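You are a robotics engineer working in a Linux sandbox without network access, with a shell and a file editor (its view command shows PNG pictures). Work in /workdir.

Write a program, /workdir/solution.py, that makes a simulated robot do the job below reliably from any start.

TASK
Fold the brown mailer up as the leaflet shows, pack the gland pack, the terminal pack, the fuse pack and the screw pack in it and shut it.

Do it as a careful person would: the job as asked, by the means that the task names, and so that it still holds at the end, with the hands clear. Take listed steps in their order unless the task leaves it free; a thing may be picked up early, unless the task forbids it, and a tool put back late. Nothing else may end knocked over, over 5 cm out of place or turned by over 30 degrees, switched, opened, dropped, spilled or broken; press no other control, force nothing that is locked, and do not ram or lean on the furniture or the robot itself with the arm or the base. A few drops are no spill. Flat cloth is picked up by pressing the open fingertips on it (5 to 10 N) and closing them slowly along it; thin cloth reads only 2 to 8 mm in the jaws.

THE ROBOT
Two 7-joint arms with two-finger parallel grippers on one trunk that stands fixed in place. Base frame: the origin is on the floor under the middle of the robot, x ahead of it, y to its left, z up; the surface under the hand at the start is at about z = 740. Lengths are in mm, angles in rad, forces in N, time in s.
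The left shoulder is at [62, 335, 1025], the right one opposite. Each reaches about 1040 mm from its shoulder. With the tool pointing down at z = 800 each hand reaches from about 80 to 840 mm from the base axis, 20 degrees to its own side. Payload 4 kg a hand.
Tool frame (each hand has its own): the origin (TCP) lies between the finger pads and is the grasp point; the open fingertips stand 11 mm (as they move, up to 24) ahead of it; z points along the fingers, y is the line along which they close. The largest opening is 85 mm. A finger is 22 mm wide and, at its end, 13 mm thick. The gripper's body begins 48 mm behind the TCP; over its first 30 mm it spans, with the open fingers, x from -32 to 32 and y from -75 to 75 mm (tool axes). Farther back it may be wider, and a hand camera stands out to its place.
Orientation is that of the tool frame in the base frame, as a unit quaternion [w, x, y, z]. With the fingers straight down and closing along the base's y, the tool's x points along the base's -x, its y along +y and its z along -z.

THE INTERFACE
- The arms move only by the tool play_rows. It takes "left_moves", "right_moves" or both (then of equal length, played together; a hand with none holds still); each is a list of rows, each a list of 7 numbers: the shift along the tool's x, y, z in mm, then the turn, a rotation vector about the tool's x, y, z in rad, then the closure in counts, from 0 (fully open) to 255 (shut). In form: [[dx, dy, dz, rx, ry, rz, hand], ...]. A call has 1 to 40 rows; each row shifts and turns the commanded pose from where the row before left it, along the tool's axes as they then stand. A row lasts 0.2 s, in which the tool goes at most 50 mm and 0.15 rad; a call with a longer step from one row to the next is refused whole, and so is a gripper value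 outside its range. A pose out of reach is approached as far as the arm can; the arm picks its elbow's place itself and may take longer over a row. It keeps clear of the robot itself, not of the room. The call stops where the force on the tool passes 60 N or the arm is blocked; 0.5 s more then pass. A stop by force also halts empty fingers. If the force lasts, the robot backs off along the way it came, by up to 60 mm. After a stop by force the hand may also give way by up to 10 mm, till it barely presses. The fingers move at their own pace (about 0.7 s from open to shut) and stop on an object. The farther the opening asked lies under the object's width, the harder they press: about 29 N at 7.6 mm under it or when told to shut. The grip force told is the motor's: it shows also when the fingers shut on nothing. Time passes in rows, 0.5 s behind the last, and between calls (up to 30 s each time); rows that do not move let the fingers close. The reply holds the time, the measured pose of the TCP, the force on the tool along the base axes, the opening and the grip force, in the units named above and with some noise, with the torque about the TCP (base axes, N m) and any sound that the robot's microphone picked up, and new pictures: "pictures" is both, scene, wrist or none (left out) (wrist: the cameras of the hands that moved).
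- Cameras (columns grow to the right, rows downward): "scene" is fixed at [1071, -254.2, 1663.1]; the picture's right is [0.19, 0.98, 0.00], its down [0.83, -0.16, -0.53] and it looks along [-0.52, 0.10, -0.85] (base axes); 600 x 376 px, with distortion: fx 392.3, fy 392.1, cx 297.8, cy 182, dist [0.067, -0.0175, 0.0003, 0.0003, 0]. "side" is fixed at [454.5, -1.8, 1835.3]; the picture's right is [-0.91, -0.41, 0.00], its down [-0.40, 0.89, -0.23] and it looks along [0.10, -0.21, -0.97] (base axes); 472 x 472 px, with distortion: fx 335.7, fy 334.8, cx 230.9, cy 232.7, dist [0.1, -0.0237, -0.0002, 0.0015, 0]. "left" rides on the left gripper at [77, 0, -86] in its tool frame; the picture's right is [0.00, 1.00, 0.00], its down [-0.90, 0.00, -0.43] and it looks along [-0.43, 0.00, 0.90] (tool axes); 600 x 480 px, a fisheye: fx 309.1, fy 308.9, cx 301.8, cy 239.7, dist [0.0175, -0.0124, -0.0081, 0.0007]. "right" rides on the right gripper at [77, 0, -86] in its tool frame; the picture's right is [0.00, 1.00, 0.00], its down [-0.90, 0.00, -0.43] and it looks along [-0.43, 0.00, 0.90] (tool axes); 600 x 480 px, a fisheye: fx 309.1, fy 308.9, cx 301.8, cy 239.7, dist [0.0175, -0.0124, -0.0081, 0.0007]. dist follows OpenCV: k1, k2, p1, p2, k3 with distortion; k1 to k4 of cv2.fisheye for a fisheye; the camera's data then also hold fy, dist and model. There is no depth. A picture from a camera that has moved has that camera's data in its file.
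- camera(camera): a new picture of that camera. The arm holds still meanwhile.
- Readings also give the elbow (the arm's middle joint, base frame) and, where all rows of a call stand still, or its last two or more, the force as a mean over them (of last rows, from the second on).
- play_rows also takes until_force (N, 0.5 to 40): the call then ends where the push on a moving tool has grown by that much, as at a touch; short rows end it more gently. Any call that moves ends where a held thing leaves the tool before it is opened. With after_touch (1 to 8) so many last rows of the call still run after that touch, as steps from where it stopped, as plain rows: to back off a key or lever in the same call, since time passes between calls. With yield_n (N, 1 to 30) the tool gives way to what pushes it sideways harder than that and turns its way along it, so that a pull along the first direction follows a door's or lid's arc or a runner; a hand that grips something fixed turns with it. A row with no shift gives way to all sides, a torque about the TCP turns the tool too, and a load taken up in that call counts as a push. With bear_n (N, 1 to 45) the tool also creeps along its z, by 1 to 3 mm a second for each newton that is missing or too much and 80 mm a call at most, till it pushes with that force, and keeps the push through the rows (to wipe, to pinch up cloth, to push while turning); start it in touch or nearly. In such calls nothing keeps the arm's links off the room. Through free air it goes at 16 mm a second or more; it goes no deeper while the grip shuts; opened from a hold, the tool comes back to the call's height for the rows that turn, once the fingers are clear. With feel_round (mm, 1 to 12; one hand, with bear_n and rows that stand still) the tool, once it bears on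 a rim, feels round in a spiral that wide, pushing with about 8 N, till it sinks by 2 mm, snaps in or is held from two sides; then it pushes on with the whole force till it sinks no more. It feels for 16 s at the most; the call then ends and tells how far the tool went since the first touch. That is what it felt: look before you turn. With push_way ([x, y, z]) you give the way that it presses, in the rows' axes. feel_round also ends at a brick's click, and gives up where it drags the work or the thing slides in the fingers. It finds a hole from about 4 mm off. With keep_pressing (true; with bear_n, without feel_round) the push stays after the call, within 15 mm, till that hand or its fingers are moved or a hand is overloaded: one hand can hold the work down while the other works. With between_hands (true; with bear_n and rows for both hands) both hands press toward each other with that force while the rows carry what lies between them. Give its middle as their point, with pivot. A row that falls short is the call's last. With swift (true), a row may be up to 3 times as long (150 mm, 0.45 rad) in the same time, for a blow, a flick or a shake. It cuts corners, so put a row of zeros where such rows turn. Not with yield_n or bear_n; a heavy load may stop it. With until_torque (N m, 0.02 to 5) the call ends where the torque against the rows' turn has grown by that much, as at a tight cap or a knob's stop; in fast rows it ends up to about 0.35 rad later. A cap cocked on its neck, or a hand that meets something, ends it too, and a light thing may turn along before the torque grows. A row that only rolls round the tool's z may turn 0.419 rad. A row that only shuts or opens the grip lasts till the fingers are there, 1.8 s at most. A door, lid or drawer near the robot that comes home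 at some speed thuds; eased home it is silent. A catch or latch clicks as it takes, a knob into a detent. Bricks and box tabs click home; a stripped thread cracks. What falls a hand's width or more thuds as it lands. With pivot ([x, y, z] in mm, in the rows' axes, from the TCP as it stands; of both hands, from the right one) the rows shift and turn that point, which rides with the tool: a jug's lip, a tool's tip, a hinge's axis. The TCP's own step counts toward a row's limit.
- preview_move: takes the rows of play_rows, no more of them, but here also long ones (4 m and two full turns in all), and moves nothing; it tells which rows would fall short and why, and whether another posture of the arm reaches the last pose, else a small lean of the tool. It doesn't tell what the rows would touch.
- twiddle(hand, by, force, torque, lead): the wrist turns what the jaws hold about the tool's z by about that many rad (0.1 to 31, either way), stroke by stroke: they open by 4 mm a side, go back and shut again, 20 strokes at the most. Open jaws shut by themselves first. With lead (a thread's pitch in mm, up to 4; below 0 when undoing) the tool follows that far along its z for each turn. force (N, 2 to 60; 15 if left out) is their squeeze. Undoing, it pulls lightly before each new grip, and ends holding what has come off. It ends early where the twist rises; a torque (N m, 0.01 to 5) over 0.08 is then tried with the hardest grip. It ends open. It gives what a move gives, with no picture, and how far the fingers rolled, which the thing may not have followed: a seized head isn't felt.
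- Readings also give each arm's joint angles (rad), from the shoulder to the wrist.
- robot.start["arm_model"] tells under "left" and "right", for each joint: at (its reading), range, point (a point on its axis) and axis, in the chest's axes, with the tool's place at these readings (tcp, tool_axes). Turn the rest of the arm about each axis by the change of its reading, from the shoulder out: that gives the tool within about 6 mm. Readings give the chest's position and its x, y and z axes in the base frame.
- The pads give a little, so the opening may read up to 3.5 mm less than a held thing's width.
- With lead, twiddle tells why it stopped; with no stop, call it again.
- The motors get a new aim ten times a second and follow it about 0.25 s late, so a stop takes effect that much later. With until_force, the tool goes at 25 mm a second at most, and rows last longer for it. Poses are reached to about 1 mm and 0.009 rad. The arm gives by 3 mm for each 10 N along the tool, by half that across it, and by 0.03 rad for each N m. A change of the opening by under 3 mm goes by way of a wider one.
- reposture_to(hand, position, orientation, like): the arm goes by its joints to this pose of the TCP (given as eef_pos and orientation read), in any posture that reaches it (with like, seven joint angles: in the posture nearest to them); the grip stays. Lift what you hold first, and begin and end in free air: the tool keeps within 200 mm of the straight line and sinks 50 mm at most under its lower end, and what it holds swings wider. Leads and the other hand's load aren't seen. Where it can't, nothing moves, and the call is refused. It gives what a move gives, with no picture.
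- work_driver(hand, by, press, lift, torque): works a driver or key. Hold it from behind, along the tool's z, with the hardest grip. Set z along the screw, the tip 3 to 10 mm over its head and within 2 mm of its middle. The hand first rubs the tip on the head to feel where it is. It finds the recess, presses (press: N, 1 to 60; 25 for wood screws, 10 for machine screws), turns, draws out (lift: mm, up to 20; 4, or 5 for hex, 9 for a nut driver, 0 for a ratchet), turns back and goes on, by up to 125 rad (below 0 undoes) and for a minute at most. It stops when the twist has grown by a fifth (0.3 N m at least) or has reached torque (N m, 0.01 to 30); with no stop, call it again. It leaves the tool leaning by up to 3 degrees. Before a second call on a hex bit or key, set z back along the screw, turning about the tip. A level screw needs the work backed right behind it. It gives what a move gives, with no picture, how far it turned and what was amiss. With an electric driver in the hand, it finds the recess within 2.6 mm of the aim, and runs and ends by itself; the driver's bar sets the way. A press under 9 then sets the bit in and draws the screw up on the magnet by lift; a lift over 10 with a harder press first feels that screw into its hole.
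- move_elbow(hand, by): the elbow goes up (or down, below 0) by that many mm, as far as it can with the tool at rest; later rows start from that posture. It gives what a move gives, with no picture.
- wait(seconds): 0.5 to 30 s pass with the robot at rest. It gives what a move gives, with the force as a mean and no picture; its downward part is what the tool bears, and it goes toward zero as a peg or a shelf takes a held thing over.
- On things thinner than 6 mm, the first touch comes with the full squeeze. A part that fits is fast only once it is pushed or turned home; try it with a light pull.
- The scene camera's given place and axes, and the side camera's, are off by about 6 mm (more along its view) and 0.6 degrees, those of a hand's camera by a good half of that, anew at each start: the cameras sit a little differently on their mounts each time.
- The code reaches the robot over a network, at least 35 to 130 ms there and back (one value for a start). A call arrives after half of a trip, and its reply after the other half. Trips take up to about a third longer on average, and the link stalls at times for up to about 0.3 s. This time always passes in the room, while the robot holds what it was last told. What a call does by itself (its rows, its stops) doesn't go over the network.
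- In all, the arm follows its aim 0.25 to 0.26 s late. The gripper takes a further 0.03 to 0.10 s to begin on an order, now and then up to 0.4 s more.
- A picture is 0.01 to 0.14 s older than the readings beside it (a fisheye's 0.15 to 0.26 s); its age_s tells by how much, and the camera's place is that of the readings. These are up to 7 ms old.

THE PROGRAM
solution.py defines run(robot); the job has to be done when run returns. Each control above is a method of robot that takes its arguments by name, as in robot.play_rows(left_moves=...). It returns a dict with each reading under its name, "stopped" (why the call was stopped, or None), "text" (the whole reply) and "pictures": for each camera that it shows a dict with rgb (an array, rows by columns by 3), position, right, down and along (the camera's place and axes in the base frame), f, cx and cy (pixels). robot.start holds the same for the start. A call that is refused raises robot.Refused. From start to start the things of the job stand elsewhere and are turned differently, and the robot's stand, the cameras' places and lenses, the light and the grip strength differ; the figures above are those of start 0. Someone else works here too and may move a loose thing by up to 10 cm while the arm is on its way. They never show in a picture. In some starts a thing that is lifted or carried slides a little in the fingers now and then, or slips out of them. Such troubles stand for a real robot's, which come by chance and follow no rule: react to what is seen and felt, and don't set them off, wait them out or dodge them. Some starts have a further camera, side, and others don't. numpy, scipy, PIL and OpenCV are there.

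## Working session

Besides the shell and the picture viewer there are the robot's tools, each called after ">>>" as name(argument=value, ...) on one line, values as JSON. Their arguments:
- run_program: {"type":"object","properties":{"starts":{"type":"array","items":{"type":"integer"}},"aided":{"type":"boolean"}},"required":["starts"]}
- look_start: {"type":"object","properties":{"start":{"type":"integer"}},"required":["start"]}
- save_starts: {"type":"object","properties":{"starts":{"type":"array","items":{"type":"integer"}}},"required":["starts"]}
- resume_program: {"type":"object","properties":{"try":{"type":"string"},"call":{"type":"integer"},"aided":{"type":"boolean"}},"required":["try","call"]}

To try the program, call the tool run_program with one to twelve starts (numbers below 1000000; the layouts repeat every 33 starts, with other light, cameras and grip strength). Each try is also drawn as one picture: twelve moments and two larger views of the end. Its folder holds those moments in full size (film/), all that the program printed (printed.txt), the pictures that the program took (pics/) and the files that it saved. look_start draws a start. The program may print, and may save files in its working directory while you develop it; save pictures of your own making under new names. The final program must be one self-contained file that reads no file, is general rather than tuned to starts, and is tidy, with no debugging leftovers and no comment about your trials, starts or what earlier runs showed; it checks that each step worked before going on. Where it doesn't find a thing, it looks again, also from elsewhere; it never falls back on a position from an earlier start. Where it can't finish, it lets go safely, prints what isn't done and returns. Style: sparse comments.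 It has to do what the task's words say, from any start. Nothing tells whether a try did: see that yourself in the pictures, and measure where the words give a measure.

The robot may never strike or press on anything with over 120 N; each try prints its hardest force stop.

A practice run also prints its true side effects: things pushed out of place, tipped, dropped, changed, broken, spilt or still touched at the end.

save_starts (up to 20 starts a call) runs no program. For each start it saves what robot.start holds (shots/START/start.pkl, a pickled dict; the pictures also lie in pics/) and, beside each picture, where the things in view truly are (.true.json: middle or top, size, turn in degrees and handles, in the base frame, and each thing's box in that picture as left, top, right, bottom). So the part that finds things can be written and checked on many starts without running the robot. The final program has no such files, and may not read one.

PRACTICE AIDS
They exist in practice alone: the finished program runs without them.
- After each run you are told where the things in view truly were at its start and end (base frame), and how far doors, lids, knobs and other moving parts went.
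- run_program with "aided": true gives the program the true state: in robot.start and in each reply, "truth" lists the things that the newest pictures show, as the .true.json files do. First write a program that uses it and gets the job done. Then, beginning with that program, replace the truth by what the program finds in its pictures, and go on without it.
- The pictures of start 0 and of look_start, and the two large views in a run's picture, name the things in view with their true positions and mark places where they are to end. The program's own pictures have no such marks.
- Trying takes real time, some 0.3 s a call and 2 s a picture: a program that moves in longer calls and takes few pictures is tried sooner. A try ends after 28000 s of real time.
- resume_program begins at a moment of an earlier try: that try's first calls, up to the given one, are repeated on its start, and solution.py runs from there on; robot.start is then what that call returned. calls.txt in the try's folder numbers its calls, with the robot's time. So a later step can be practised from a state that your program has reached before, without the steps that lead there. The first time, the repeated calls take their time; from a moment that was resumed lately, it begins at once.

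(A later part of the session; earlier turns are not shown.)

```bash
cd /workdir && cat src/a_core.py src/b_see.py
```

```text
import re
from contextlib import suppress
from itertools import product

import cv2
import numpy as np
from scipy.spatial import cKDTree
from scipy.spatial.distance import cdist
from scipy.spatial.transform import Rotation

HANDS, SIDES = ("left", "right"), (1, -1)
TABLE = 740.0
OPEN, SHUT = 0, 255


class Trouble(Exception):
    """A step went wrong, and may be tried again."""


class Lost(Exception):
    """The mailer is in no state to go on with."""


def cs(deg):
    return np.cos(np.radians(deg)), np.sin(np.radians(deg))


def wrap(deg, period=360):
    return (deg + period / 2) % period - period / 2


def rot(axis, deg):
    return Rotation.from_rotvec(np.array(axis, float) * np.radians(deg)).as_matrix()


def rz(deg):
    return rot([0, 0, 1], deg)


def tool(az, lean=0, toward=0):
    """Fingers down with the camera at azimuth az, then the body leaned toward an azimuth."""
    c, s = cs(toward)
    return rot([-s, c, 0], lean) @ rz(az) @ np.diag([1.0, -1, -1])


class Arms:
    """Moves the hands through poses in the base frame and keeps track of what they were told."""

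    def __init__(self, robot):
        self.robot, self.last = robot, robot.start
        self.model = robot.start.get("arm_model")
        self.aim = {h: self.pose(h) for h in HANDS}
        self.grip, self.clicks = {h: OPEN for h in HANDS}, 0

    def pose(self, hand):
        w, x, y, z = self.last[hand + "_orientation"]
        return np.array(self.last[hand + "_eef_pos"], float), Rotation.from_quat([x, y, z, w]).as_matrix()

    def force(self, hand):
        return np.array(self.last.get(hand + "_mean force", self.last[hand + "_contact_force"]), float)

    def opening(self, hand):
        return self.last[hand + "_opening"]

    def move(self, paths, step=45, turn=0.145, hold=0, carrying=False, **options):
        """paths: for each hand a list of (position, rotation[, grip]); the hands keep in step."""
        now = {h: (*self.aim[h], self.grip[h]) for h in paths}
        plan = []
        for i in range(max(map(len, paths.values()))):
            legs, count = {}, 1
            for h, path in paths.items():
                p, R, *grip = path[min(i, len(path) - 1)]
                shift, spin = p - now[h][0], Rotation.from_matrix(now[h][1].T @ R).as_rotvec()
                legs[h] = shift, spin, int(grip[0]) if grip else now[h][2]
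                count = max(count, np.linalg.norm(shift) / step, np.linalg.norm(spin) / turn)
            count = int(np.ceil(count))
            for _ in range(count):
                now = {h: (now[h][0] + shift / count, now[h][1] @ Rotation.from_rotvec(spin / count).as_matrix(), grip)
                       for h, (shift, spin, grip) in legs.items()}
                plan.append(now)
        plan += [now] * hold
        while plan:
            part, plan = plan[:40], plan[40:]
            self.last = self.robot.play_rows(**{h + "_moves": self.rows(h, part) for h in paths}, **options)
            self.clicks += self.last["text"].count("click")
            stopped, meant = self.last["stopped"], dict(self.aim)
            done = min(len(part), int(re.search(r"row (\d+)|$", stopped).group(1) or 1)) if stopped else len(part)
            for h, (p, R, grip) in part[done - 1].items():
                self.aim[h], self.grip[h] = (p, R), grip
            if stopped:
                self.aim = {h: self.pose(h) for h in HANDS}
                if carrying or "left the tool" not in stopped:
                    raise Trouble(stopped)
                rest = part[done - 1:] + plan
                return self.move({h: [row[h] for row in rest] if h in paths else [meant[h]] for h in HANDS}, 49, 0.149, **options)
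            for h in paths:
                (p, R), (want_p, want_R), load = self.pose(h), self.aim[h], np.linalg.norm(self.force(h))
                miss, twist = np.linalg.norm(p - want_p), np.degrees(Rotation.from_matrix(R.T @ want_R).magnitude())
                if miss > 15 + 0.9 * load or twist > 4 + 0.3 * load:
                    self.aim.update({h: self.pose(h) for h in paths})
                    raise Trouble(f"the {h} hand fell short by {miss:.0f} mm and {twist:.0f} degrees")
                if load < 1.5 and not plan:
                    self.aim[h] = p, R

    def rows(self, hand, plan):
        rows, (p, R) = [], self.aim[hand]
        for next_p, next_R, grip in (row[hand] for row in plan):
            rows.append([*map(float, R.T @ (next_p - p)), *map(float, Rotation.from_matrix(R.T @ next_R).as_rotvec()), grip])
            p, R = next_p, next_R
        return rows

    def go(self, hand, *path, **options):
        self.move({hand: list(path)}, **options)

    def bear(self, hand, force, way, rows, **options):
        """Lets the hand creep along a way till it pushes with a force."""
        R = self.aim[hand][1]
        self.last = self.robot.play_rows(**{hand + "_moves": [[0] * 6 + [self.grip[hand]]] * rows}, bear_n=force,
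                                         push_way=(R.T @ way / np.linalg.norm(way)).tolist(), **options)
        if self.last["stopped"]:
            self.aim = {h: self.pose(h) for h in HANDS}
            raise Trouble(self.last["stopped"])
        self.aim[hand] = self.pose(hand)[0] - self.give(hand, self.force(hand), R), R

    def wait(self, seconds):
        self.last = self.robot.wait(seconds=seconds)

    def raise_elbows(self):
        for h in HANDS:
            self.last = self.robot.move_elbow(hand=h, by=200)

    def give(self, hand, force, R):
        """How far the hand yields to a force on it."""
        m = self.model[hand]
        frame, origin, points, axes = np.eye(3), np.zeros(3), [], []
        turns = np.array(self.last[hand + "_joint angles"]) - m["at"]
        for point, axis, q in zip(np.array(m["point"]), np.array(m["axis"]), turns):
            points.append(frame @ point + origin)
            axes.append(frame @ axis)
            step = Rotation.from_rotvec(axis * q).as_matrix()
            origin, frame = origin + frame @ (point - step @ point), frame @ step
        J = np.cross(axes, frame @ m["tcp"] + origin - points)
        soft = np.array([0.67] * 4 + [2.85] * 3) * 1e-6
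        return J.T @ (soft * (J @ force)) + 0.14 * force + 0.24 * R[:, 2] * (R[:, 2] @ force)


def mailer_panels():
    """name: (parent, a point of the hinge, the way from the hinge into the panel, outline), as cut from the flat sheet."""
    def mirrored(half):
        return half + [(-u, v) for u, v in half[::-1]]

    panels = {"base": (None, (0, 0), (0, 1), mirrored([(103.2, -64), (103.2, 64)])),
              "front": ("base", (0, -64), (0, -1), mirrored([(3, -116.5), (9, -120.5), (11, -127), (100, -127), (100, -64)])),
              "back": ("base", (0, 64), (0, 1), mirrored([(100, 64), (100, 126.8)])),
              "lid": ("back", (0, 126.8), (0, 1), mirrored([(94, 126.8), (94, 251.5)])),
              "tuck": ("lid", (0, 251.5), (0, 1), mirrored([(88, 251.5), (88, 288), (85.5, 298), (78.5, 305.5), (69, 308.5)]))}
    ear = [(100, 66.5), (159, 66.5), (159.4, 109), (133, 123), (100, 125)]
    for s in SIDES:
        for name, parent, hinge, outline in (
                ("front ear", "front", 100, [(u, -v) for u, v in ear]),
                ("back ear", "back", 100, ear),
                ("wing", "lid", 92, [(92, 130), (108, 134.5), (118.5, 141.5), (128.5, 153), (139.3, 169.3), (146.5, 185), (146.5, 226.8), (92, 245)]),
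                ("outer", "base", 103.2, [(103.2, -65), (166.3, -65), (166.3, 65), (103.2, 65)]),
                ("top", ("outer", s), 166.3, [(166.3, -62), (173.2, -62), (173.2, 62), (166.3, 62)]),
                ("inner", ("top", s), 173.2, [(173.2, -61), (233.7, -58.5), (233.7, -45), (237, -43), (237, -25), (233.7, -23),
                                              (233.7, 23), (237, 25), (237, 43), (233.7, 45), (233.7, 58.5), (173.2, 61)])):
            panels[name, s] = parent, (s * hinge, 0), (s, 0), [(s * u, v) for u, v in outline]
    return panels


def along(outline, spacing):
    """Points along an outline, and its direction at each."""
    points, ways = [], []
    for a, b in zip(np.array(outline, float), np.roll(outline, -1, 0)):
        count = int(np.ceil(np.linalg.norm(b - a) / spacing))
        points += [a + (b - a) * (i + 0.5) / count for i in range(count)]
        ways += [(b - a) / np.linalg.norm(b - a)] * count
    return np.c_[points, np.full(len(points), 1.5)], np.c_[ways, np.zeros(len(ways))]


def within(outline, spacing=9, margin=4.5):
    """Points over a panel, clear of its rim."""
    shape = np.float32(outline)
    us, vs = (np.arange(low + 5, high, spacing) for low, high in zip(shape.min(0), shape.max(0)))
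    return np.array([(u, v, 1.5) for u in us for v in vs if cv2.pointPolygonTest(shape, (float(u), float(v)), True) > margin]).reshape(-1, 3)


PANELS = mailer_panels()
PACKS = {"terminal pack": (68, 40, 20), "gland pack": (70, 44, 22), "fuse pack": (56, 36, 18), "screw pack": (50, 34, 18)}
CORNERS = np.array([(x, y, z) for x in (-0.5, 0.5) for y in (-0.5, 0.5) for z in (0, 1)])
HINGES = list(PANELS)[1:]
RIMS = {name: along(panel[3], 6) for name, panel in PANELS.items()}
FACES = {name: within(panel[3]) for name, panel in PANELS.items()}


def frames(place, folds):
    """For each panel, the turn and shift from the flat sheet to the base frame; place is (x, y, yaw)."""
    found = {"base": (rz(place[2]), np.array([place[0], place[1], TABLE]))}
    for name in HINGES:
        parent, point, (du, dv), _ = PANELS[name]
        (R, p), turn, point = found[parent], rot([dv, -du, 0], folds.get(name, 0)), np.array([*point, 1.5])
        found[name] = R @ turn, p + R @ (point - turn @ point)
    return found


def spread(place, folds, points, names=PANELS):
    return np.vstack([points[name] @ R.T + p for name, (R, p) in frames(place, folds).items() if name in names])


class View:
    """A picture, with its colours told relative to the table's."""

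    def __init__(self, camera, shot, eyes):
        self.camera, self.shot, self.eyes = camera, shot, eyes
        self.axes = np.array([shot["right"], shot["down"], shot["along"]])
        rgb = cv2.GaussianBlur(shot["rgb"].astype(np.float32), (0, 0), 0.7) + 4
        if camera not in eyes.table:
            seen = self.sample(rgb, plane(np.arange(420, 760, 8), np.arange(-550, 550, 8), 0)).reshape(-1, 3)
            seen = seen[seen.mean(1) > 55]
            warm = seen[:, 0] / seen[:, 2]
            eyes.table[camera] = np.median(seen[(warm > np.percentile(warm, 8)) & (warm < np.percentile(warm, 40))], 0)
        red, green, blue = cv2.split(np.log(rgb / eyes.table[camera]))
        self.tan = np.exp(red) - np.exp(blue)
        self.warm, self.green, self.light = red - blue, green - (red + blue) / 2, (red + green + blue) / 3
        self.card = (self.warm > 0.38) & (self.warm < 0.85) & (abs(self.green - 0.02) < 0.1) & (self.light > -1.3) & (self.light < 0.35)
        self.bare = (abs(self.warm) < 0.09) & (abs(self.green) < 0.05) & (self.light > -0.55) & (self.light < 0.35)
        self.paper = (self.light > 0) & (abs(self.warm - 0.2) < 0.17) & (abs(self.green) < 0.06)
        self.behind = (self.warm < 0.3) & (self.light > -0.7)

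    def coloured(self, pack):
        warm, green, light = self.warm, self.green, self.light
        return {"terminal pack": (green > 0.07) & (warm < 0.3) & (light > -1.6),
                "gland pack": (warm + 2 * green < -0.17) & (warm < 0) & (light > -1.6),
                "fuse pack": ((warm > 0.85) | (warm / 2 - green > 0.34) | (warm > 0.25) & (light > 0.33)) & (warm > 0.25) & (light > -1),
                "screw pack": (abs(warm - 0.14) < 0.11) & (abs(green) < 0.05) & (light > 0.2)}[pack]

    def project(self, points, mount=None):
        mount = self.eyes.mounts[self.camera] if mount is None else mount
        shot, k = self.shot, self.shot["dist"]
        x, y, z = np.moveaxis(((points - shot["position"]) @ self.axes.T - mount[:3]) @ rot(mount[3:], 1), -1, 0)
        if shot["model"] == "fisheye":
            r = np.hypot(x, y) + 1e-9
            angle = np.minimum(np.arctan2(r, z), 1.3)
            scale = angle * np.polyval([*k[::-1], 1], angle ** 2) / r
            a, b = x * scale, y * scale
        else:
            x, y = x / np.maximum(z, 1), y / np.maximum(z, 1)
            r2 = np.minimum(x * x + y * y, 2)
            scale = np.polyval([k[4], k[1], k[0], 1], r2)
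            a, b = x * scale + 2 * k[2] * x * y + k[3] * (r2 + 2 * x * x), y * scale + k[2] * (r2 + 2 * y * y) + 2 * k[3] * x * y
        return np.stack([shot["f"] * a + shot["cx"], shot["fy"] * b + shot["cy"]], -1)

    def sample(self, image, points):
        return pixels(image, self.project(points))

    def cover(self, panels):
        """How much more card than bare table the panels' outlines take in."""
        drawn = np.zeros(self.card.shape, np.uint8)
        for at in np.split(self.project(np.vstack(panels)), np.cumsum([len(panel) for panel in panels])[:-1]):
            cv2.fillPoly(drawn, [np.int32(at * 16)], 1, shift=4)
        return np.count_nonzero(drawn & self.card) - np.count_nonzero(drawn & self.bare)

    def edges(self, place, folds, reach):
        """Where the card ends in the picture, for the points of the model's silhouette.
        Gives each point's panel and place on the sheet, the picture's normal there and the edge's offset along it."""
        drawn, found = np.zeros(self.card.shape, np.uint8), []
        seen = {name: self.project(RIMS[name][0] @ R.T + p) for name, (R, p) in frames(place, folds).items()}
        for at in seen.values():
            cv2.fillPoly(drawn, [np.int32(at * 16)], 1, shift=4)
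        steps = np.arange(-reach - 3, reach + 4)
        for name, (R, p) in frames(place, folds).items():
            (points, ways), at = RIMS[name], seen[name]
            way = self.project((points + ways) @ R.T + p) - at
            size = np.linalg.norm(way, axis=1, keepdims=True)
            normal = way[:, ::-1] * (1, -1) / (size + 1e-9)
            one, other = (pixels(drawn, (at + k * normal)[:, None])[:, 0] for k in (2.5, -2.5))
            normal *= np.sign(other - one)[:, None]
            thick = np.sign(((self.project((points + (0, 0, 1)) @ R.T + p) - at) * normal).sum(1))
            points = points + np.outer(thick, (0, 0, 1.5))
            at = self.project(points @ R.T + p)
            line = at[:, None] + steps[:, None] * normal[:, None]
            tan, card, behind, model = (pixels(image, line) for image in (self.tan, self.card, self.behind, drawn))
            drop = (tan[:, 2:-4] - tan[:, 4:-2]) * (card[:, :-6] > 0.5) * (behind[:, 6:] > 0.5) / (1 + (steps[3:-3] / reach) ** 2)
            best, rows = drop.argmax(1), np.arange(len(at))
            across = np.stack([tan[rows, best + k] for k in range(7)], 1)
            level = np.clip((across[:, 1:-1] - across[:, -1:]) / np.maximum(across[:, :1] - across[:, -1:], 1e-3), 0, 1)
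            offset = steps[best + 3] + level.sum(1) - 2.5
            good = (abs(other - one) > 0.9) & (drop[rows, best] > 0.04) & (size[:, 0] > 0.15) & (model[:, reach + 6:].max(1) < 0.5)
            found.append((name, points[good], normal[good], ((at * normal).sum(1) + offset)[good]))
        return found


def pixels(image, at):
    at = np.float32(np.clip(at, -9, 9999))
    return cv2.remap(np.float32(image), at[..., 0], at[..., 1], cv2.INTER_LINEAR)


def descend(cost, x, sizes):
    least = cost(x)
    for step in np.vstack([np.diag(size) for size in sizes]):
        for other in (x + step, x - step):
            if (new := cost(other)) < least:
                x, least = other, new
                break
    return x


def plane(xs, ys, height):
    return np.stack([*np.meshgrid(xs, ys, indexing="ij"), np.full((len(xs), len(ys)), TABLE + height)], -1)


CELL = 5
XS, YS = np.arange(100, 1100, CELL), np.arange(-900, 900, CELL)
SPOTS = plane(XS, YS, 0)[..., :2].reshape(-1, 2)


class Room:
    """The table's near edge and ends, and where the leaflet's stand begins."""

    def __init__(self, views, blank):
        clear = np.uint8(sum(view.sample(view.bare, plane(XS, YS, 0)) for view in views) > 0.7)
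        first = np.argmax(clear[:, abs(YS) < 500].mean(1) > 0.25)
        self.edge, self.ends = XS[first], YS[clear[first:first + 60].mean(0) > 0.4][[0, -1]]
        for name in PANELS:
            rim = (spread(blank, {}, {name: RIMS[name][0]}, [name])[:, :2] - (XS[0], YS[0])) / CELL
            cv2.fillPoly(clear, [np.int32(rim[:, ::-1])], 1)
        taken = cv2.morphologyEx(1 - clear, cv2.MORPH_OPEN, np.ones((3, 3)))
        taken[:first + 50], taken[:, abs(YS) > 480] = 0, 0
        taken = np.pad(taken, 1)
        taken = (taken & cv2.dilate(cv2.erode(taken, np.ones((19, 19))), np.ones((37, 37))))[1:-1, 1:-1]
        taken[np.argmax(taken.any(1)) + 22:] = 0
        if taken.any():
            cv2.fillConvexPoly(taken, cv2.convexHull(cv2.findNonZero(taken)), 1)
        self.front = np.where(taken.any(0), XS[taken.argmax(0)], XS[-1])
        self.stand = self.front.min()

    def overlap(self, points):
        """How far each point lies beyond the stand's foot."""
        return points[:, 0] - np.interp(points[:, 1], YS, self.front)

    def open(self, margin):
        """Which of the spots lie on the table, that far from its edges and from the stand."""
        x, y = SPOTS.T
        return (x > self.edge + margin) & (y > self.ends[0] + margin) & (y < self.ends[1] - margin) & np.all(
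            [self.overlap(SPOTS + (0, aside)) < -margin for aside in (-margin, 0, margin)], 0)


class Eyes:
    """Finds things in the pictures, and learns how each camera really sits on its mount."""

    def __init__(self, robot):
        self.robot, self.table = robot, {}
        self.mounts = {camera: np.zeros(6) for camera in ("scene", "side", *HANDS)}
        self.first = [View(camera, shot, self) for camera, shot in robot.start["pictures"].items()]
        self.fixed = [view.camera for view in self.first if view.camera not in HANDS]

    def look(self, *cameras):
        return [View(camera, self.robot.camera(camera=camera)["pictures"][camera], self) for camera in cameras]

    def find_blank(self, views):
        """The place of the flat sheet, roughly, from a search over the whole table."""
        cell, half = 6, 55
        xs, ys = np.arange(-100, 1250, cell), np.arange(-900, 900, cell)
        votes = np.clip(sum(view.sample(np.float32(view.card) - view.bare, plane(xs, ys, 3)) for view in views), -2, 2)
        best = -np.inf, None
        for yaw in range(0, 360, 4):
            shape = np.zeros((2 * half + 1,) * 2, np.float32)
            for *_, outline in PANELS.values():
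                cv2.fillPoly(shape, [np.int32((outline @ rz(yaw)[:2, :2].T / cell + half)[:, ::-1] * 16)], 1, shift=4)
            fit = cv2.matchTemplate(votes, 2 * shape - cv2.dilate(shape, np.ones((7, 7))), cv2.TM_CCORR)
            i, j = np.unravel_index(fit.argmax(), fit.shape)
            best = max(best, (fit[i, j], (xs[i + half], ys[j + half], yaw)), key=lambda pair: pair[0])
        return np.array(best[1], float)

    def find_leaflet(self, views, near):
        """The middle of the leaflet's foot, and the way that it is turned."""
        across, up = (part.ravel() for part in np.meshgrid(np.arange(-266.0, 267, 4), np.arange(-42.0, 130, 4)))
        points = np.c_[np.where(up > 0, up * cs(55)[0], up), across, np.maximum(up, 0) * cs(55)[1]].reshape(-1, 134, 3)
        face = ((up > 0) & (abs(across) < 210)).reshape(-1, 134)
        masks = [(view, np.float32(view.paper & ~view.bare), np.float32(view.bare)) for view in views if view.camera in HANDS]

        def cost(place):
            at = points @ rz(place[2]).T + (*place[:2], TABLE)
            return sum((view.sample(paper, at) * (1 - 2 * face) + view.sample(bare, at) * face).sum() for view, paper, bare in masks)

        sizes = np.outer((40, 40, 20, 20, 10, 10, 5, 5, 2.5, 2.5, 1), (0.6, 1.5, 0.2))
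        return min((descend(cost, np.array(place, float), sizes) for place in near), key=cost)

    def spot_pack(self, views, pack, allowed):
        """Where the views agree on a small patch of the pack's colour, and in about how many it shows."""
        radius = CELL * np.hypot(*np.mgrid[-12:13, -12:13])
        middle, ring = (np.float32(part) / part.sum() for part in (radius < 22, (radius > 48) & (radius < 60)))
        points, score = plane(XS, YS, PACKS[pack][2] - 3), 0
        for view in views:
            colour, bare, card = (view.sample(image, points) for image in (view.coloured(pack), view.bare, view.card))
            around = np.maximum(cv2.filter2D(bare + card - 2 * colour, -1, ring), 0)
            score = score + cv2.filter2D(colour, -1, middle) * around ** 2 - 0.5 * cv2.filter2D(bare * (1 - colour), -1, middle)
        score = score.ravel() * allowed
        return SPOTS[score.argmax()], score.max()

    def fit_pack(self, view, pack, near):
        """Fits the pack's outline to one close view. Gives its place and the share of its area that disagrees."""
        middle = np.int32(view.project(np.array([*near, TABLE + 10])))
        window = np.s_[max(middle[1] - 110, 0):middle[1] + 110, max(middle[0] - 110, 0):middle[0] + 110]
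        seen = np.float32(view.coloured(pack) | ~(view.bare | view.card))[window]

        def outline(place):
            corners = view.project(CORNERS * PACKS[pack] @ rz(place[2]).T + (*place[:2], TABLE)) - (window[1].start, window[0].start)
            hull = cv2.convexHull(np.int32(corners * 16))
            return cv2.fillConvexPoly(np.zeros(seen.shape, np.uint8), hull, 255, cv2.LINE_AA, 4) / 255

        def misfit(place):
            drawn = outline(place)
            rim = cv2.dilate(drawn, np.ones((9, 9))) - drawn
            return ((drawn * (1 - seen)).sum() + (rim * seen).sum()) / (drawn.sum() + 1)

        sizes = np.outer((6, 6, 3, 3, 1.5, 1.5, 0.7, 0.7, 0.3), (1, 1, 2))
        place = min((descend(misfit, np.r_[near, yaw], sizes) for yaw in range(0, 180, 30)), key=misfit)
        return place, misfit(place)

    def match(self, views, place, folds, hinges):
        """Finds the mailer's place and some of its folds roughly, by the area that it takes up."""
        expected = np.r_[place, [folds.get(name, 0) for name in hinges]]

        def cost(x):
            panels = [RIMS[name][0][::2] @ R.T + p for name, (R, p) in frames(x[:3], {**folds, **dict(zip(hinges, x[3:]))}).items()]
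            return 4 * abs(x - expected).sum() - sum(view.cover(panels) for view in views)

        x = min((np.r_[place, expected[3:] * share] for share in (1, 0.55, 0)), key=cost)
        x = descend(cost, x, np.outer((90, 45, 45, 20, 20, 10, 10, 5, 5, 2.5), [0.5, 0.5, 0.2] + [1] * len(hinges)))
        return x[:3], {**folds, **dict(zip(hinges, x[3:]))}

    def fit(self, views, place, folds, doubt, calibrate=False, reaches=(16, 10, 6, 4, 3)):
        """Fits the mailer to its edges in the views. doubt: for some hinges, how far off their folds may be.
        Gives the place, the folds and the number of edge points that agree."""
        cameras = sorted({view.camera for view in views}) if calibrate else []
        start = np.r_[place, [folds.get(name, 0) for name in doubt], np.zeros(6 * len(cameras))]
        loose = np.r_[30, 30, 10, list(doubt.values()), [k * (1 if camera in HANDS else 2) for camera in cameras for k in (3, 3, 3, 0.3, 0.3, 0.3)]]

        def unpack(x):
            return x[:3], {**folds, **dict(zip(doubt, x[3:]))}, {**self.mounts, **dict(zip(cameras, x[3 + len(doubt):].reshape(-1, 6)))}

        def misses(x):
            place, folds, mounts = unpack(x)
            at = frames(place, folds)
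            return np.concatenate([(view.project(np.vstack([points @ at[name][0].T + at[name][1] for name, points, *_ in edges]), mounts[view.camera])
                                    * np.vstack([edge[2] for edge in edges])).sum(1) - np.concatenate([edge[3] for edge in edges])
                                   for view, edges in zip(views, found)])

        x = start
        for reach in reaches:
            found = [view.edges(*unpack(x)[:2], reach if view.camera in HANDS else max(3, reach // 2)) for view in views]
            miss = misses(x)
            slope = np.array([(misses(x + step) - miss) / 0.01 for step in 0.01 * np.eye(len(x))]).T
            step = np.zeros(len(x))
            for _ in range(6):
                weight = 0.25 / (1 + ((miss + slope @ step) / (reach / 4)) ** 2) ** 2
                normal = slope.T @ (weight[:, None] * slope) + np.diag(loose ** -2.0)
                step = -np.linalg.solve(normal, slope.T @ (weight * miss) + (x - start) / loose ** 2)
            x = x + step
            self.mounts = unpack(x)[2]
        self.debug = found, misses(x), np.sqrt(np.diag(np.linalg.inv(normal)))
        return *unpack(x)[:2], np.count_nonzero(abs(misses(x)) < 1.5)
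```

```bash
cd /workdir && cat src/c_fold.py src/d_pack.py src/z_dev.py mk.py mkfinal.py e1.py
```

```text
HAND = {1: "left", -1: "right"}
FRONT, BACK, OUT, IN = -90, 90, 0, 180
TIP, OPEN_TIP = 24.0, 11.0
SWING = 40


def counts(width):
    return round(255 * (1 - width / 85))


def tip(width):
    return TIP - (TIP - OPEN_TIP) * (width / 85) ** 2.3


class Folder:
    """Works on the mailer in its own frame: u along its length, v toward the lid, z up from the table.
    Side +1 is the left hand's; places and azimuths are written for it and mirrored for side -1."""

    def __init__(self, arms):
        self.arms = arms
        self.centre, self.yaw = np.array([510.0, 0, TABLE]), 90.0

    def pose(self, side, point, az=FRONT, lean=0, toward=OUT, of=(0, 0, TIP), push=None):
        """The pose that has the tool's point `of` at `point` while it pushes with a force."""
        Q, mirror = rz(self.yaw), np.array([side, 1.0, 1])
        if side < 0:
            az, toward = 180 - az, 180 - toward
        R = Q @ tool(az, lean, toward)
        p = self.centre + Q @ (mirror * point) - R @ (np.array([1.0, side, 1]) * of)
        if push is not None:
            p = p + self.arms.give(HAND[side], Q @ (mirror * push), R)
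        return p, R

    def felt(self, side):
        return np.array([side, 1.0, 1]) * (rz(self.yaw).T @ self.arms.force(HAND[side]))

    def where(self, side, of=(0, 0, TIP)):
        p, R = self.arms.pose(HAND[side])
        return np.array([side, 1.0, 1]) * (rz(self.yaw).T @ (p + R @ (np.array([1.0, side, 1]) * of) - self.centre))

    def go(self, side, *path, **options):
        self.arms.move({HAND[side]: list(path)}, **options)

    def pinch(self, poses):
        self.arms.move({HAND[s]: [pose + (SHUT,)] for s, pose in poses.items()}, hold=4)
        if not all(1.4 < self.arms.opening(HAND[s]) < 5.5 for s in poses):
            raise Trouble("the fingers missed the card")

    def press(self, side, u, v, force, **how):
        self.go(side, self.pose(side, (u, v, 8), **how))
        self.go(side, self.pose(side, (u, v, 3), push=(0, 0, -force), **how), step=8, hold=2)

    def unpress(self, side, u, v, height, **how):
        self.go(side, self.pose(side, (u, v, 5), **how), self.pose(side, (u, v, height), **how))

    def front_wall(self, top):
        s, toe, u = 1, (-11, 0, TIP), 28
        hold = dict(lean=28, of=(0, 6.3, TIP))

        def edge(a, u, drop, force=0, lean=0):
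            c, n = cs(a)
            return self.pose(s, (u, -64 - 63.2 * c - 1.5 * n, 1.5 + 63.2 * n - 1.5 * c - drop), lean=lean, of=toe,
                             push=(0, force * c, force * (0.25 * c - n) * (a > 0)))

        def face(a, u, lean):
            c, n = cs(a)
            return self.pose(s, (u, -64 - 48 * c - 1.5 * n, 1.5 + 48 * n - 1.5 * c), lean=lean, of=toe)

        self.arms.move({HAND[-s]: [self.pose(-s, (25, 32, 40), **hold) + (SHUT,)],
                        HAND[s]: [self.pose(s, (u, -135, 40), of=toe) + (SHUT,)]})
        self.press(-s, 25, 32, 35, **hold)
        self.go(s, self.pose(s, (u, -132, 6), of=toe), self.pose(s, (u, -131, -1), of=toe), step=20)
        self.go(s, edge(0, u, 1.5, 14), step=4); self.show("push")
        self.go(s, *[edge(a, u, 1.5, 14) for a in (3, 6, 9, 13, 17, 21, 25, 29)]); self.show("lift1")
        self.go(s, edge(27, u, 1.5, 2), self.pose(s, (u, -133, 24), of=toe), self.pose(s, (u, -131, 0), of=toe), step=20); self.show("rel")
        self.go(s, edge(0, u, 1.5, 12), step=4)
        self.go(s, *[edge(a, u, d, f) for a, d, f in ((9, 7, 12), (15, 7, 12), (21, 7, 12), (28, 7, 12), (35, 7, 12), (42, 7, 11), (48, 10, 7), (55, 12, 4))]); self.show("lift2")
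        self.go(s, edge(62, 40, 12, 3), edge(70, 55, 12, 3), edge(80, 70, 12, 3), face(90, 75, 0), *[face(a, 75, min(12, (a - 90) / 3)) for a in range(100, top + 1, 10)], hold=2); self.show("top")
        self.arms.wait(5)
        self.go(s, *[face(a, 75, 12) for a in range(top - 15, 60, -15)], self.pose(s, (75, -110, 90), lean=12, of=toe)); self.show("away")
        self.unpress(-s, 25, 32, 110, **hold)

    def hold_flap(self, side):
        how = dict(az=OUT, lean=20, of=(11, 0, OPEN_TIP))
        self.go(side, self.pose(side, (215, 0, 100), **how) + (OPEN,))
        self.press(side, 215, 0, 32, **how)

    def free_flap(self, side):
        self.unpress(side, 215, 0, 100, az=OUT, lean=20, of=(11, 0, OPEN_TIP))

    def back_wall(self, top):
        s, toe, u = 1, (11, 0, TIP), -40

        def edge(a, force, back=0, up=0):
            """The finger's side takes the tuck flap's edge, which overhangs the table, 20 mm from its tip."""
            c, n = cs(a)
            return self.pose(s, (u, 64 + 244 * c + 1.5 * n + back, 244 * n + up), lean=np.interp(a, (15, 45), (20, 0)), toward=BACK,
                             of=(11, 0, TIP - 20), push=(0, -force * c, -force * n))

        def face(a, r=215):
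            c, n = cs(a)
            return self.pose(s, (u, 64 + r * c + 1.5 * n, 1.5 + r * n - 1.5 * c), of=toe)

        self.hold_flap(-s)
        self.go(s, self.pose(s, (150, 200, 270), of=toe) + (SHUT,), edge(0, 0, 14, 120), edge(0, 0, 14, 24))
        self.go(s, edge(0, 0, 5), edge(0, 3), step=6); self.show("push")
        self.go(s, *[edge(a, 3) for a in range(3, 16, 3)]); self.show("15")
        self.go(s, *[edge(a, 3) for a in range(20, 46, 5)]); self.show("45")
        self.go(s, *[edge(a, 0) for a in range(50, 81, 6)], face(90))
        self.go(s, *[face(a) for a in range(96, 133, 6)], face(134, 170), face(131, 110), face(127, 60), face(127, 48), *[face(a, 48) for a in range(135, top + 1, 5)], hold=2); self.show("top")
        self.arms.wait(15); self.show("dwell")
        self.go(s, face(140, 48), face(125, 48), face(124, 110), face(124, 215), *[face(a) for a in range(116, 89, -8)], edge(80, 0), edge(70, 0), self.pose(s, (210, 170, 215))); self.show("away")
        self.free_flap(-s)

    def at_ear(self, s, end, a, z=None, out=0):
        """The fingertip low on an ear's outer face, with the hand leaned away from it."""
        c, n = cs(a)
        az, tilt = FRONT, 26 * np.array([n, end * c])
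        z = z or np.interp(a, (10, 40), (15, 24 if end < 0 else 16))
        if end > 0:
            az = np.interp(a, (0, 80), (OUT, FRONT))
            tilt = tilt * 0.65 + [np.interp(a, (-30, 20, 120), (48, 33, 0)), np.interp(a, (20, 70, 150), (0, -12, 0))]
        else:
            tilt[1] = np.clip(tilt[1], -12, 6)
        off = 1.5 + 10 * np.abs(cs(az + end * a)).sum()
        point = 100 + (45 + out) * c + off * n, end * (64.5 - (45 + out) * n + off * c), z
        return self.pose(s, point, az=az, lean=np.hypot(*tilt), toward=np.degrees(np.arctan2(tilt[1], tilt[0])))

    def ears(self, s, top):
        def fold(end, first):
            self.go(s, *[self.at_ear(s, end, a) for a in range(first, top + 1, 10)])
            self.arms.wait(6); self.show("ear")

        self.go(s, self.pose(s, (215, 130, 130), az=OUT, lean=35) + (SHUT,), self.pose(s, (170, 120, 40), az=OUT, lean=35))
        fold(1, -30)
        self.go(s, self.at_ear(s, 1, 145), self.at_ear(s, 1, 130), self.at_ear(s, 1, 125, out=35), self.at_ear(s, 1, 125, 85, out=35)); self.show("back ear")
        self.go(s, self.pose(s, (150, -40, 90), lean=15), self.at_ear(s, -1, -40, 80))
        fold(-1, -40)
        self.go(s, *[self.at_ear(s, -1, a) for a in range(top - 15, 70, -15)], self.at_ear(s, -1, 80, 90)); self.show("ears")

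    def behind_wing(self, s, u, v, z=135):
        return self.pose(s, (u, v, z), az=OUT, lean=45) + (SHUT,)

    def prop_back(self, s):
        """Pushes the back wall upright by the lid's wing."""
        self.go(s, self.behind_wing(s, 190, 0, 120), self.behind_wing(s, 190, 145), self.behind_wing(s, 136, 145))
        self.go(s, self.behind_wing(s, 136, 79), step=12, hold=3); self.show("nudge")
        self.go(s, self.behind_wing(s, 136, 105), self.behind_wing(s, 200, 105), step=20); self.show("nudged")

    def on_front(self, s, z=32, force=0):
        """Astride the front wall, which then leans out by three degrees."""
        return self.pose(s, (42, -62.5 - 1.5 - 0.052 * z, z), az=OUT, lean=20.2, toward=-8.5, push=(0, 0, -force))

    def hold_front(self, s):
        self.go(s, self.on_front(s, 95) + (counts(45),))
        self.go(s, self.on_front(s), step=25)
        self.pinch({s: self.on_front(s)})
        self.go(s, self.on_front(s, force=12), step=3); self.show("pinch %.1f" % self.arms.opening(HAND[s]))

    def free_front(self, s):
        self.go(s, self.on_front(s))
        self.go(s, self.on_front(s) + (counts(35),), hold=2)
        self.go(s, self.on_front(s, 95), self.pose(s, (190, -50, 130), az=OUT, lean=15))

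    def drag(self, s, y):
        """Slides the mailer sideways by its front wall."""
        self.go(s, self.on_front(s, 110) + (counts(45),))
        self.go(s, self.on_front(s, 42), step=25)
        self.pinch({s: self.on_front(s, 42)})
        self.centre[1] = y
        self.go(s, self.on_front(s, 42), step=12, hold=1); self.show("dragged")
        self.go(s, self.on_front(s, 42) + (counts(35),), hold=2)
        self.go(s, self.on_front(s, 110))

    def astride(self, s, u, z, width, lean=0, v=0, force=0):
        """The inner fingertip at u, the outer one beyond the side wall."""
        return self.pose(s, (u, v, z), lean=lean, toward=FRONT, of=(0, width / 2, tip(width)), push=(0, 0, -force)) + (counts(width),)

    def tipped(self, s, deg):
        """The hand on the front wall, with the mailer tipped about the foot of this hand's side wall."""
        (p, R), Q = self.on_front(s), rz(self.yaw)
        turn, pivot = rot(s * Q[:, 1], deg), self.centre + s * 103.2 * Q[:, 0]
        return pivot + turn @ (p - pivot), turn @ R

    def side_wall(self, s):
        gap = 54

        def under(a, back=0):
            """The fingers' side touches the flap's edge, 20 mm from their tip."""
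            c, n = cs(a)
            az, width = np.interp(a, (54, 86), (OUT, FRONT)), np.interp(a, (78, 94), (0, gap))
            off = np.abs(cs(az)) @ (11, 11) + width / 2
            lean, overlap = np.interp(a, (14, 54), (45, 0)), np.interp(a, (54, 94), (20, 26))
            p, R = self.pose(s, (104.7 + 130 * c + off * cs(lean)[0] + back, 0, 130 * n - off * cs(lean)[1]), az=az, lean=lean, of=(0, 0, tip(width) - overlap))
            return p, R, counts(width)

        def over(b):
            c, n = cs(b)
            r = np.interp(b, (10, 90), (39, 36))
            return self.astride(s, 103.2 - r * n + 7 * c, 65 + r * c + 1.5 * n, gap)

        self.go(s, self.pose(s, (290, 0, 80), az=OUT, lean=45) + (SHUT,), under(14, 22))
        self.go(-s, self.tipped(-s, 4), self.tipped(-s, 8), turn=0.04); self.show("tipped")
        self.go(s, under(14), step=20)
        self.go(-s, self.tipped(-s, 4), self.on_front(-s), self.on_front(-s, force=12), turn=0.04); self.show("under")
        self.go(s, *[under(a) for a in range(18, 55, 4)]); self.show("54")
        self.go(s, *[under(a) for a in range(58, 95, 4)]); self.show("94")
        self.go(s, *[over(b) for b in range(15, 46, 10)]); self.show("45")
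        self.go(s, *[over(b) for b in range(60, 91, 15)]); self.show("90")

    def lock_side(self, s):
        self.go(s, *[self.astride(s, *at) for at in ((60, 60, 54), (64, 50, 50), (69, 40, 44), (71, 28, 39), (71, 18, 38), (71, 9, 38))], step=8, until_force=12); self.show("down")
        self.go(s, *[self.astride(s, *at) for at in ((77, 9, 30), (83, 10, 23), (88, 11, 17), (92, 12, 12), (94, 13, 8))], hold=2); self.show("closed %.1f" % self.arms.opening(HAND[s]))
        self.go(s, self.astride(s, 95.7, 13, 9)[:2] + (SHUT,), hold=2); self.show("shut %.1f" % self.arms.opening(HAND[s]))
        if self.arms.opening(HAND[s]) > 16:
            raise Trouble("the inner wall didn't come down")
        self.go(s, self.astride(s, 95.7, 12, 9, force=14)[:2] + (SHUT,), step=3, hold=1); self.show("push %.1f" % self.arms.opening(HAND[s]))
        self.go(s, self.astride(s, 89, 8, 22), hold=3); self.show("open")
        self.go(s, self.astride(s, 89, 85, 22))

    def seat_side(self, s, clicks):
        """Presses on the wall's top till both tabs have clicked home."""
        for v in (0, 30, -30):
            self.go(s, self.pose(s, (99, v, 100)) + (SHUT,), hold=2)
            self.go(s, self.pose(s, (99, v, 71)), step=8)
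            self.go(s, self.pose(s, (99, v, 66), push=(0, 0, -32)), step=4, hold=2); self.show("pressed")
            self.go(s, self.pose(s, (99, v, 100)))
            if self.arms.clicks >= clicks + 2:
                return

    def flatten_side(self, s):
        """Lays a side wall that has sprung half open flat again."""
        self.go(s, self.pose(s, (50, 0, 140)) + (SHUT,), self.pose(s, (50, 0, 68)))
        self.go(s, *[self.pose(s, (u, 0, z)) for u, z in ((115, 68), (160, 55), (195, 28), (212, 4))], step=15, hold=12); self.show("flat")
        self.go(s, self.pose(s, (212, 0, 110))); self.show("flattened")

    def on_wing(self, s, fold, shut, back=0, shift=(0, 0, 0), upright=0):
        """Holds a wing by its upper edge, folded by an angle, with the lid swung forward by another."""
        turn = rot([1, 0, 0], shut) @ rz(-fold)
        R = rot([1, 0, 0], -upright) @ turn @ tool(OUT)
        p = np.array([92, 66, 64.3]) + turn @ (44, 0, 78) + shift - (TIP + back) * R[:, 2]
        Q, mirror = rz(self.yaw), np.diag([s, 1.0, 1])
        return self.centre + Q @ mirror @ p, Q @ mirror @ R @ np.diag([1.0, s, 1])

    def both(self, path, **options):
        self.arms.move({HAND[s]: path(s) for s in (1, -1)}, **options)

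    def wings(self):
        self.both(lambda s: [self.on_wing(s, 0, 0, 70) + (counts(45),)])
        self.both(lambda s: [self.on_wing(s, 0, 0)], step=25)
        self.pinch({s: self.on_wing(s, 0, 0) for s in SIDES}); self.show("grip")
        self.centre[:2] = 470, 0
        self.both(lambda s: [self.on_wing(s, 0, 0)], step=12); self.show("drawn")
        self.both(lambda s: [self.on_wing(s, a, 0) for a in range(7, 96, 8)], hold=1); self.show("folded")
        self.both(lambda s: [self.on_wing(s, 95, a) for a in np.linspace(0, SWING, 9)[1:]] + [self.on_wing(s, 88, SWING)]); self.show("swung")

    def free_wing(self, s):
        self.go(s, self.on_wing(s, 88, SWING) + (counts(14),), hold=3); self.show("let go")
        self.go(s, self.on_wing(s, 88, SWING, shift=(0, -40, 6), upright=11), step=15)
        self.go(s, self.on_wing(s, 88, SWING, shift=(100, -40, 25), upright=25)); self.show("aside")

    def on_lid(self, s, shut, off=0):
        c, n = cs(shut)
        return self.pose(s, (55, 66 - 105 * n + (1.5 + off) * c, 64.3 + 105 * c + (1.5 + off) * n), lean=12, of=(11, 0, TIP)) + (SHUT,)

    def on_side(self, s, z=66, force=0):
        return self.pose(s, (99.5, 0, z), az=OUT, lean=25, of=(-11, 0, OPEN_TIP), push=(0, 0, -force)) + (OPEN,)

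    def lower_lid(self, s):
        self.free_wing(s)
        self.go(s, self.pose(s, (190, 30, 185), lean=12) + (SHUT,), self.on_lid(s, SWING, 40), self.on_lid(s, SWING, 8))
        self.go(s, self.on_lid(s, SWING, -2), step=5, hold=1); self.show("on lid")
        self.free_wing(-s)
        self.go(-s, self.pose(-s, (190, 0, 110), az=OUT, lean=25) + (OPEN,), self.on_side(-s, 85), self.on_side(-s, 70))
        self.go(-s, self.on_side(-s, force=36), step=5, hold=1); self.show("held")
        self.go(s, *[self.on_lid(s, a) for a in range(SWING + 6, 90, 6)], hold=1); self.show("down")
        self.go(s, *[self.on_lid(s, a) for a in range(82, 30, -8)], self.on_lid(s, 34, 30)); self.show("up")

    def at_tuck(self, s, v, z, push=None, lean=12):
        return self.pose(s, (-20, v, z), lean=lean, toward=FRONT, of=(-11, 0, TIP), push=push)

    def tuck(self, s):
        def face(shut, fold, force=0, r=45):
            (c, n), (c2, n2) = cs(shut), cs(shut + fold)
            off = np.interp(shut + fold, (45, 102), (11, 1.5))
            return self.at_tuck(s, 66 - 124.7 * n - r * n2 + off * c2, 64.3 + 124.7 * c + r * c2 + off * n2, (0, -force * c2, -force * n2))

        def edge(v, z, force=4.5, overlap=14, lean=12):
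            return self.at_tuck(s, v - 1.5 + np.tan(np.radians(lean)) * overlap, z - overlap, (0, force, 0), lean)

        self.go(s, self.at_tuck(s, 0, 225) + (SHUT,), face(40, 0))
        self.go(s, *[face(a, 0) for a in range(45, 88, 7)]); self.show("down")
        self.go(s, *[face(87, a, 4) for a in (12, 24, 34, 42, 50)], step=8); self.show("50")
        self.go(s, face(87, 50, 3, 57), edge(-97, 29, 3, 6), edge(-97, 29), step=6); self.show("edge")
        self.go(s, edge(-90, 42), edge(-82, 62), edge(-77, 88), step=7); self.show("up")
        self.go(s, edge(-55, 88, lean=17), edge(-28, 86, 3.5, lean=22), step=7); self.show("over")
        self.arms.wait(3); self.show("dwell")
        self.go(s, edge(-55, 87, 1, lean=18), edge(-75, 88, 0), edge(-100, 95, 0, lean=5), step=9); self.show("free")

    def tuck_in(self, s):
        def at(v, z, lean=25, force=0):
            return self.pose(s, (-20, v, z), az=OUT, lean=lean, toward=FRONT, of=(0, 25, tip(50)), push=(0, force, 0)) + (counts(50),)

        self.go(s, self.at_tuck(s, -100, 150, lean=0), self.at_tuck(s, -45, 180, lean=0), at(-66, 172, 0), at(-68, 145, 17))
        self.go(s, at(-62, 122), step=14); self.show("near")
        self.go(s, at(-43, 102, force=2), step=6); self.show("face")
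        self.go(s, at(-47, 88, force=2), at(-51, 74, force=2), step=5); self.show("in")
        self.go(s, at(-54, 71, 8, 2), turn=0.06, hold=1); self.show("deep")
        self.go(s, at(-66, 72, 8), at(-66, 130, 0), step=12); self.show("off")

    def press_lid(self, s):
        def at(v, z, force=0):
            return self.pose(s, (-10, v, z), az=OUT, push=(0, 0, -force)) + (SHUT,)

        self.go(s, at(-40, 130), hold=2)
        self.go(s, at(-42, 92), at(-44, 70), step=9); self.show("near")
        self.go(s, at(-44, 66.5, 2), step=4, hold=4); self.show("pressed")
        self.go(s, at(-44, 70), at(-44, 130)); self.show("off")
        self.go(-s, self.on_side(-s), self.on_side(-s, 110)); self.show("end")


SHOULDER = {"left": (62, 335, 1025), "right": (62, -335, 1025)}
BITE = 11


def reaching(hand, point, az, ahead):
    """The fingertips on a point and pointing down, or leaned toward the shoulder where it is far."""
    back = SHOULDER[hand] - np.add(point, (0, 0, 310))
    lean = max(0, np.linalg.norm(back) - 695) / 5.2
    R = tool(az, lean, np.degrees(np.arctan2(back[1], back[0])))
    return np.add(point, (0, 0, 10 * cs(lean)[1])) - ahead * R[:, 2], R


class Grip:
    """A way to hold a pack: by its ends or across, and how far off its middle."""

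    def __init__(self, hand, pack, across=False, off=0):
        self.hand, self.pack, self.across, self.off = hand, pack, across, off
        self.width, self.height = PACKS[pack][across], PACKS[pack][2]

    def azimuth(self, yaw):
        return wrap(yaw + (0 if self.across else 90), 180)

    def at(self, x, y, az, lift=0):
        """The pose that has the pack's underside that high over the table."""
        return reaching(self.hand, (x, y, TABLE + self.height - BITE + lift) + rz(az)[:, 0] * self.off, az, tip(self.width))

    def check(self, arms):
        if not self.width - 6 < arms.opening(self.hand) < self.width + 2.5:
            raise Trouble(f"the {self.pack} isn't held as it should be")

    def pick(self, arms, x, y, yaw, lift):
        hand, az = self.hand, self.azimuth(yaw)
        arms.go(hand, self.at(x, y, az, 55) + (counts(min(85, self.width + 30)),), turn=0.149)
        arms.go(hand, self.at(x, y, az, 22))
        arms.go(hand, self.at(x, y, az), step=8, until_force=9)
        arms.go(hand, self.at(x, y, az) + (SHUT,), hold=3)
        self.check(arms)
        arms.go(hand, self.at(x, y, az, lift), carrying=True)

    def put(self, arms, x, y):
        arms.go(self.hand, self.at(x, y, 0, 35), self.at(x, y, 0, 12), carrying=True)
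        self.check(arms)
        arms.go(self.hand, self.at(x, y, 0), step=6, hold=1, carrying=True)
        arms.go(self.hand, self.at(x, y, 0) + (counts(self.width + 12),), hold=3)
        arms.go(self.hand, self.at(x, y, 0, 100))

    def stow(self, folder, side, u, v):
        """Sets the pack in the mailer, tipped so that the hand clears the side wall."""
        arms, Q = folder.arms, rz(folder.yaw)
        foot = folder.centre + Q @ (side * (u - self.width / 2), v, 0)
        turn = rot(-side * Q[:, 1], np.degrees((18.5 + BITE - self.height) / (self.width + 32)))
        p, R = self.at(*(folder.centre + Q @ (side * u, v, 0))[:2], folder.yaw + FRONT)

        def at(out, forward, lift):
            return foot + turn @ (p - foot) + Q @ (side * out, -forward, lift), turn @ R

        arms.go(self.hand, at(150, 25 + v, 80), at(40, 25 + v, 80), at(0, 0, 70), carrying=True)
        self.check(arms)
        arms.go(self.hand, at(0, 0, 50), carrying=True)
        arms.go(self.hand, at(0, 0, 3), step=5, hold=1, carrying=True, until_force=12); folder.show("set")
        arms.go(self.hand, at(0, 0, 3) + (counts(self.width + 5),), hold=3)
        arms.go(self.hand, at(0, 0, 70), at(60, 40 + v, 90), at(190, 50 + v, 100))


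import time, pickle, base64
np.set_printoptions(suppress=True, precision=1, linewidth=220)
SHORT = {'front wall': 'F', 'back wall': 'B', 'lid': 'L', 'tuck flap': 'T'}
def short(n):
    n = n[13:]
    return SHORT.get(n) or n[0] + ''.join(w[0].upper() for w in n.split()[1:])
def angles(r): return {short(t['name']): t['now'] for t in r.get('truth', []) if 'now' in t}
def truth(r, name='brown mailer'):
    for t in r.get('truth', []):
        if t['name'] == name: return t
I=lambda a: '('+' '.join('%.1f'%x for x in a)+')'
def log(*a): print(*a, file=open('log.txt', 'a'))
def show(f, tag):
    r = f.arms.last; m = truth(r)
    ex = [l[:90] for l in r['text'].split('\n') if not l.startswith(('left', 'right', 'chest', 'time_s', 'stopped', 'stops so', 'pictures'))]
    tag.startswith('AGAIN') and print(tag[:110], 't%.0f' % r['time_s']); log(tag, 't%.0f' % r['time_s'], ' '.join('%s=%.0f' % kv for kv in sorted(angles(r).items()) if abs(kv[1]) > 0.9), '|',
          m and '%d,%d,%d y%d t%d' % (*m['centre'], m['yaw'], m['tilt']), *[x for s in SIDES for x in ('|', I(f.where(s)), I(f.felt(s)))], *ex)
def both_(*a): log(*a); print(*a)
Folder.show = show
SEEN = {}
def look(self, *cameras):
    out = []
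    for camera in cameras:
        r = self.robot.camera(camera=camera); out.append(View(camera, r['pictures'][camera], self))
        SEEN.update({t['name']: t for t in r.get('truth', [])})
    return out
Eyes.look = look
def nick(n): return {'front':'F','back':'B','lid':'L','tuck':'T'}.get(n) or ('l' if n[1]>0 else 'r')+{'front ear':'FE','back ear':'BE','wing':'W','outer':'OW','top':'WT','inner':'IW'}[n[0]]
def report(j, tag):
    m = SEEN.get('brown mailer'); d = j.eyes.debug
    log('SEE', tag, 't%.0f' % j.arms.last['time_s'], I(j.place), m and 'err '+I([*(j.place[:2]-m['centre'][:2]), wrap(j.place[2]-m['yaw'])]), 'n%d res%.2f u%s' % (len(d[1]), np.median(abs(d[1])), I(d[2][:3])),
        ' '.join('%s=%.0f' % (nick(k), v) for k, v in j.folds.items() if v != round(v)), '| true', ' '.join('%s=%.0f' % kv for kv in sorted(angles({'truth': SEEN.values()}).items()) if abs(kv[1]) > 0.9))
    SEEN.clear()
def report_pack(j, pack, place, score, misfit):
    m = SEEN.get(pack)
    log('PACK', pack[0], 't%.0f' % j.arms.last['time_s'], I(place), m and 'err '+I([*(place[:2]-m['centre'][:2]), wrap(place[2]-m['yaw'], 180)]), 'score %.2f misfit %.2f' % (score, misfit))
    SEEN.clear()
Job.report, Job.report_pack = report, report_pack
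def mark(j, name):
    a, e = j.arms, j.eyes
    st = dict(job={k: v for k, v in vars(j).items() if k not in ('arms', 'eyes', 'folder', 'room')}, room=vars(j.room) if hasattr(j, 'room') else {}, aim=a.aim, grip=a.grip, place=j.place, mounts=e.mounts, table=e.table, fixed=e.fixed, model=a.model)
    print('@', name, a.last['time_s'], base64.b64encode(pickle.dumps(st)).decode(), file=open('marks.txt', 'a'))
def run(robot):
    names = [n for n, _ in STAGES]; first = 0
    if RESUME:
        first = names.index(RESUME[0]); st = pickle.loads(base64.b64decode(RESUME[1]))
        j = Job.__new__(Job); j.arms = a = Arms(robot); j.seen = {}; j.eyes = e = Eyes.__new__(Eyes); j.folder = Folder(a); e.robot = robot
        j.room = Room.__new__(Room); vars(j.room).update(st.get('room', {})); vars(j).update(st['job']); a.aim, a.grip, a.model, j.place, e.mounts, e.table, e.fixed = (st[k] for k in ('aim', 'grip', 'model', 'place', 'mounts', 'table', 'fixed'))
        for h in HANDS:
            if np.linalg.norm(a.aim[h][0] - a.pose(h)[0]) > 40: a.aim[h], a.grip[h] = a.pose(h), counts(min(85, a.opening(h)))
    else: j = Job(robot)
    try:
        for n, fn in STAGES[first:]:
            mark(j, n); log('--', n)
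            if n == STOP: break
            fn(j)
        else: mark(j, 'end')
        print('reached', n)
    except (Trouble, Lost, robot.Refused) as e:
        both_('TROUBLE in', n, e); j.folder.show('at'); log(j.arms.last['left_joint angles'], j.arms.last['right_joint angles'])
import sys,glob
a=sys.argv[1:]; stop=None
if a and a[-1].startswith('stop='): stop=a.pop()[5:]
res=None
if a:
    d='runs/'+a[0] if '_' in a[0] else glob.glob('runs/%03d_*'%int(a[0]))[0]; stage=a[1]; want=a[2] if len(a)>2 else stage
    mf=glob.glob(d+'/**/marks.txt',recursive=True)[0]
    l=[x for x in open(mf) if x.startswith('@ '+want+' ')][-1].split()
    res=(stage,l[3])
    calls=[x.split() for x in open(d+'/calls.txt')]
    print('try',d[5:],'call',[c[0] for c in calls if abs(float(c[1])-float(l[2]))<0.06])
src=''.join(open(f).read() for f in sorted(glob.glob('src/*.py')))+open('e1.py').read()+f'\nRESUME={res!r}\nSTOP={stop!r}\n'
compile(src,'solution.py','exec'); open('solution.py','w').write(src)
import re,glob,sys
src=''.join(open(f).read() for f in sorted(glob.glob('src/[a-y]*.py')))
dbg=r'(?:self\.show|self\.folder\.show|folder\.show|self\.report|self\.report_pack|log)\('
out=[]
for l in src.split('\n'):
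    if re.match(r'\s*'+dbg,l) or re.match(r'\s*self\.debug =',l) or l.startswith('FACES ='): continue
    out.append(re.sub(r'; '+dbg+'.*$','',l))
src='\n'.join(out)
src=re.sub(r'except Trouble as trouble:\n(?![^\n]*trouble)','except Trouble:\n',src)
src='"""Folds the mailer, packs it and shuts it."""\n'+src
for w in ('show(','report',' log(','truth','debug',' I('): assert w not in src,w
compile(src,'solution.py','exec'); open(sys.argv[1] if len(sys.argv)>1 else 'solution.py','w').write(src); print(len(src.split('\n')),'lines')
STAGES=[('free',Job.free_sheet),('home',Job.bring_home),('front',Job.raise_front),('back',Job.raise_back),('ears1',lambda j:j.fold_ears(1)),('ears2',lambda j:j.fold_ears(-1)),
('side1',lambda j:j.roll_side(-1)),('side2',lambda j:j.roll_side(1)),('fill',Job.fill),('wings',Job.fold_wings),('shut',Job.shut)]
```

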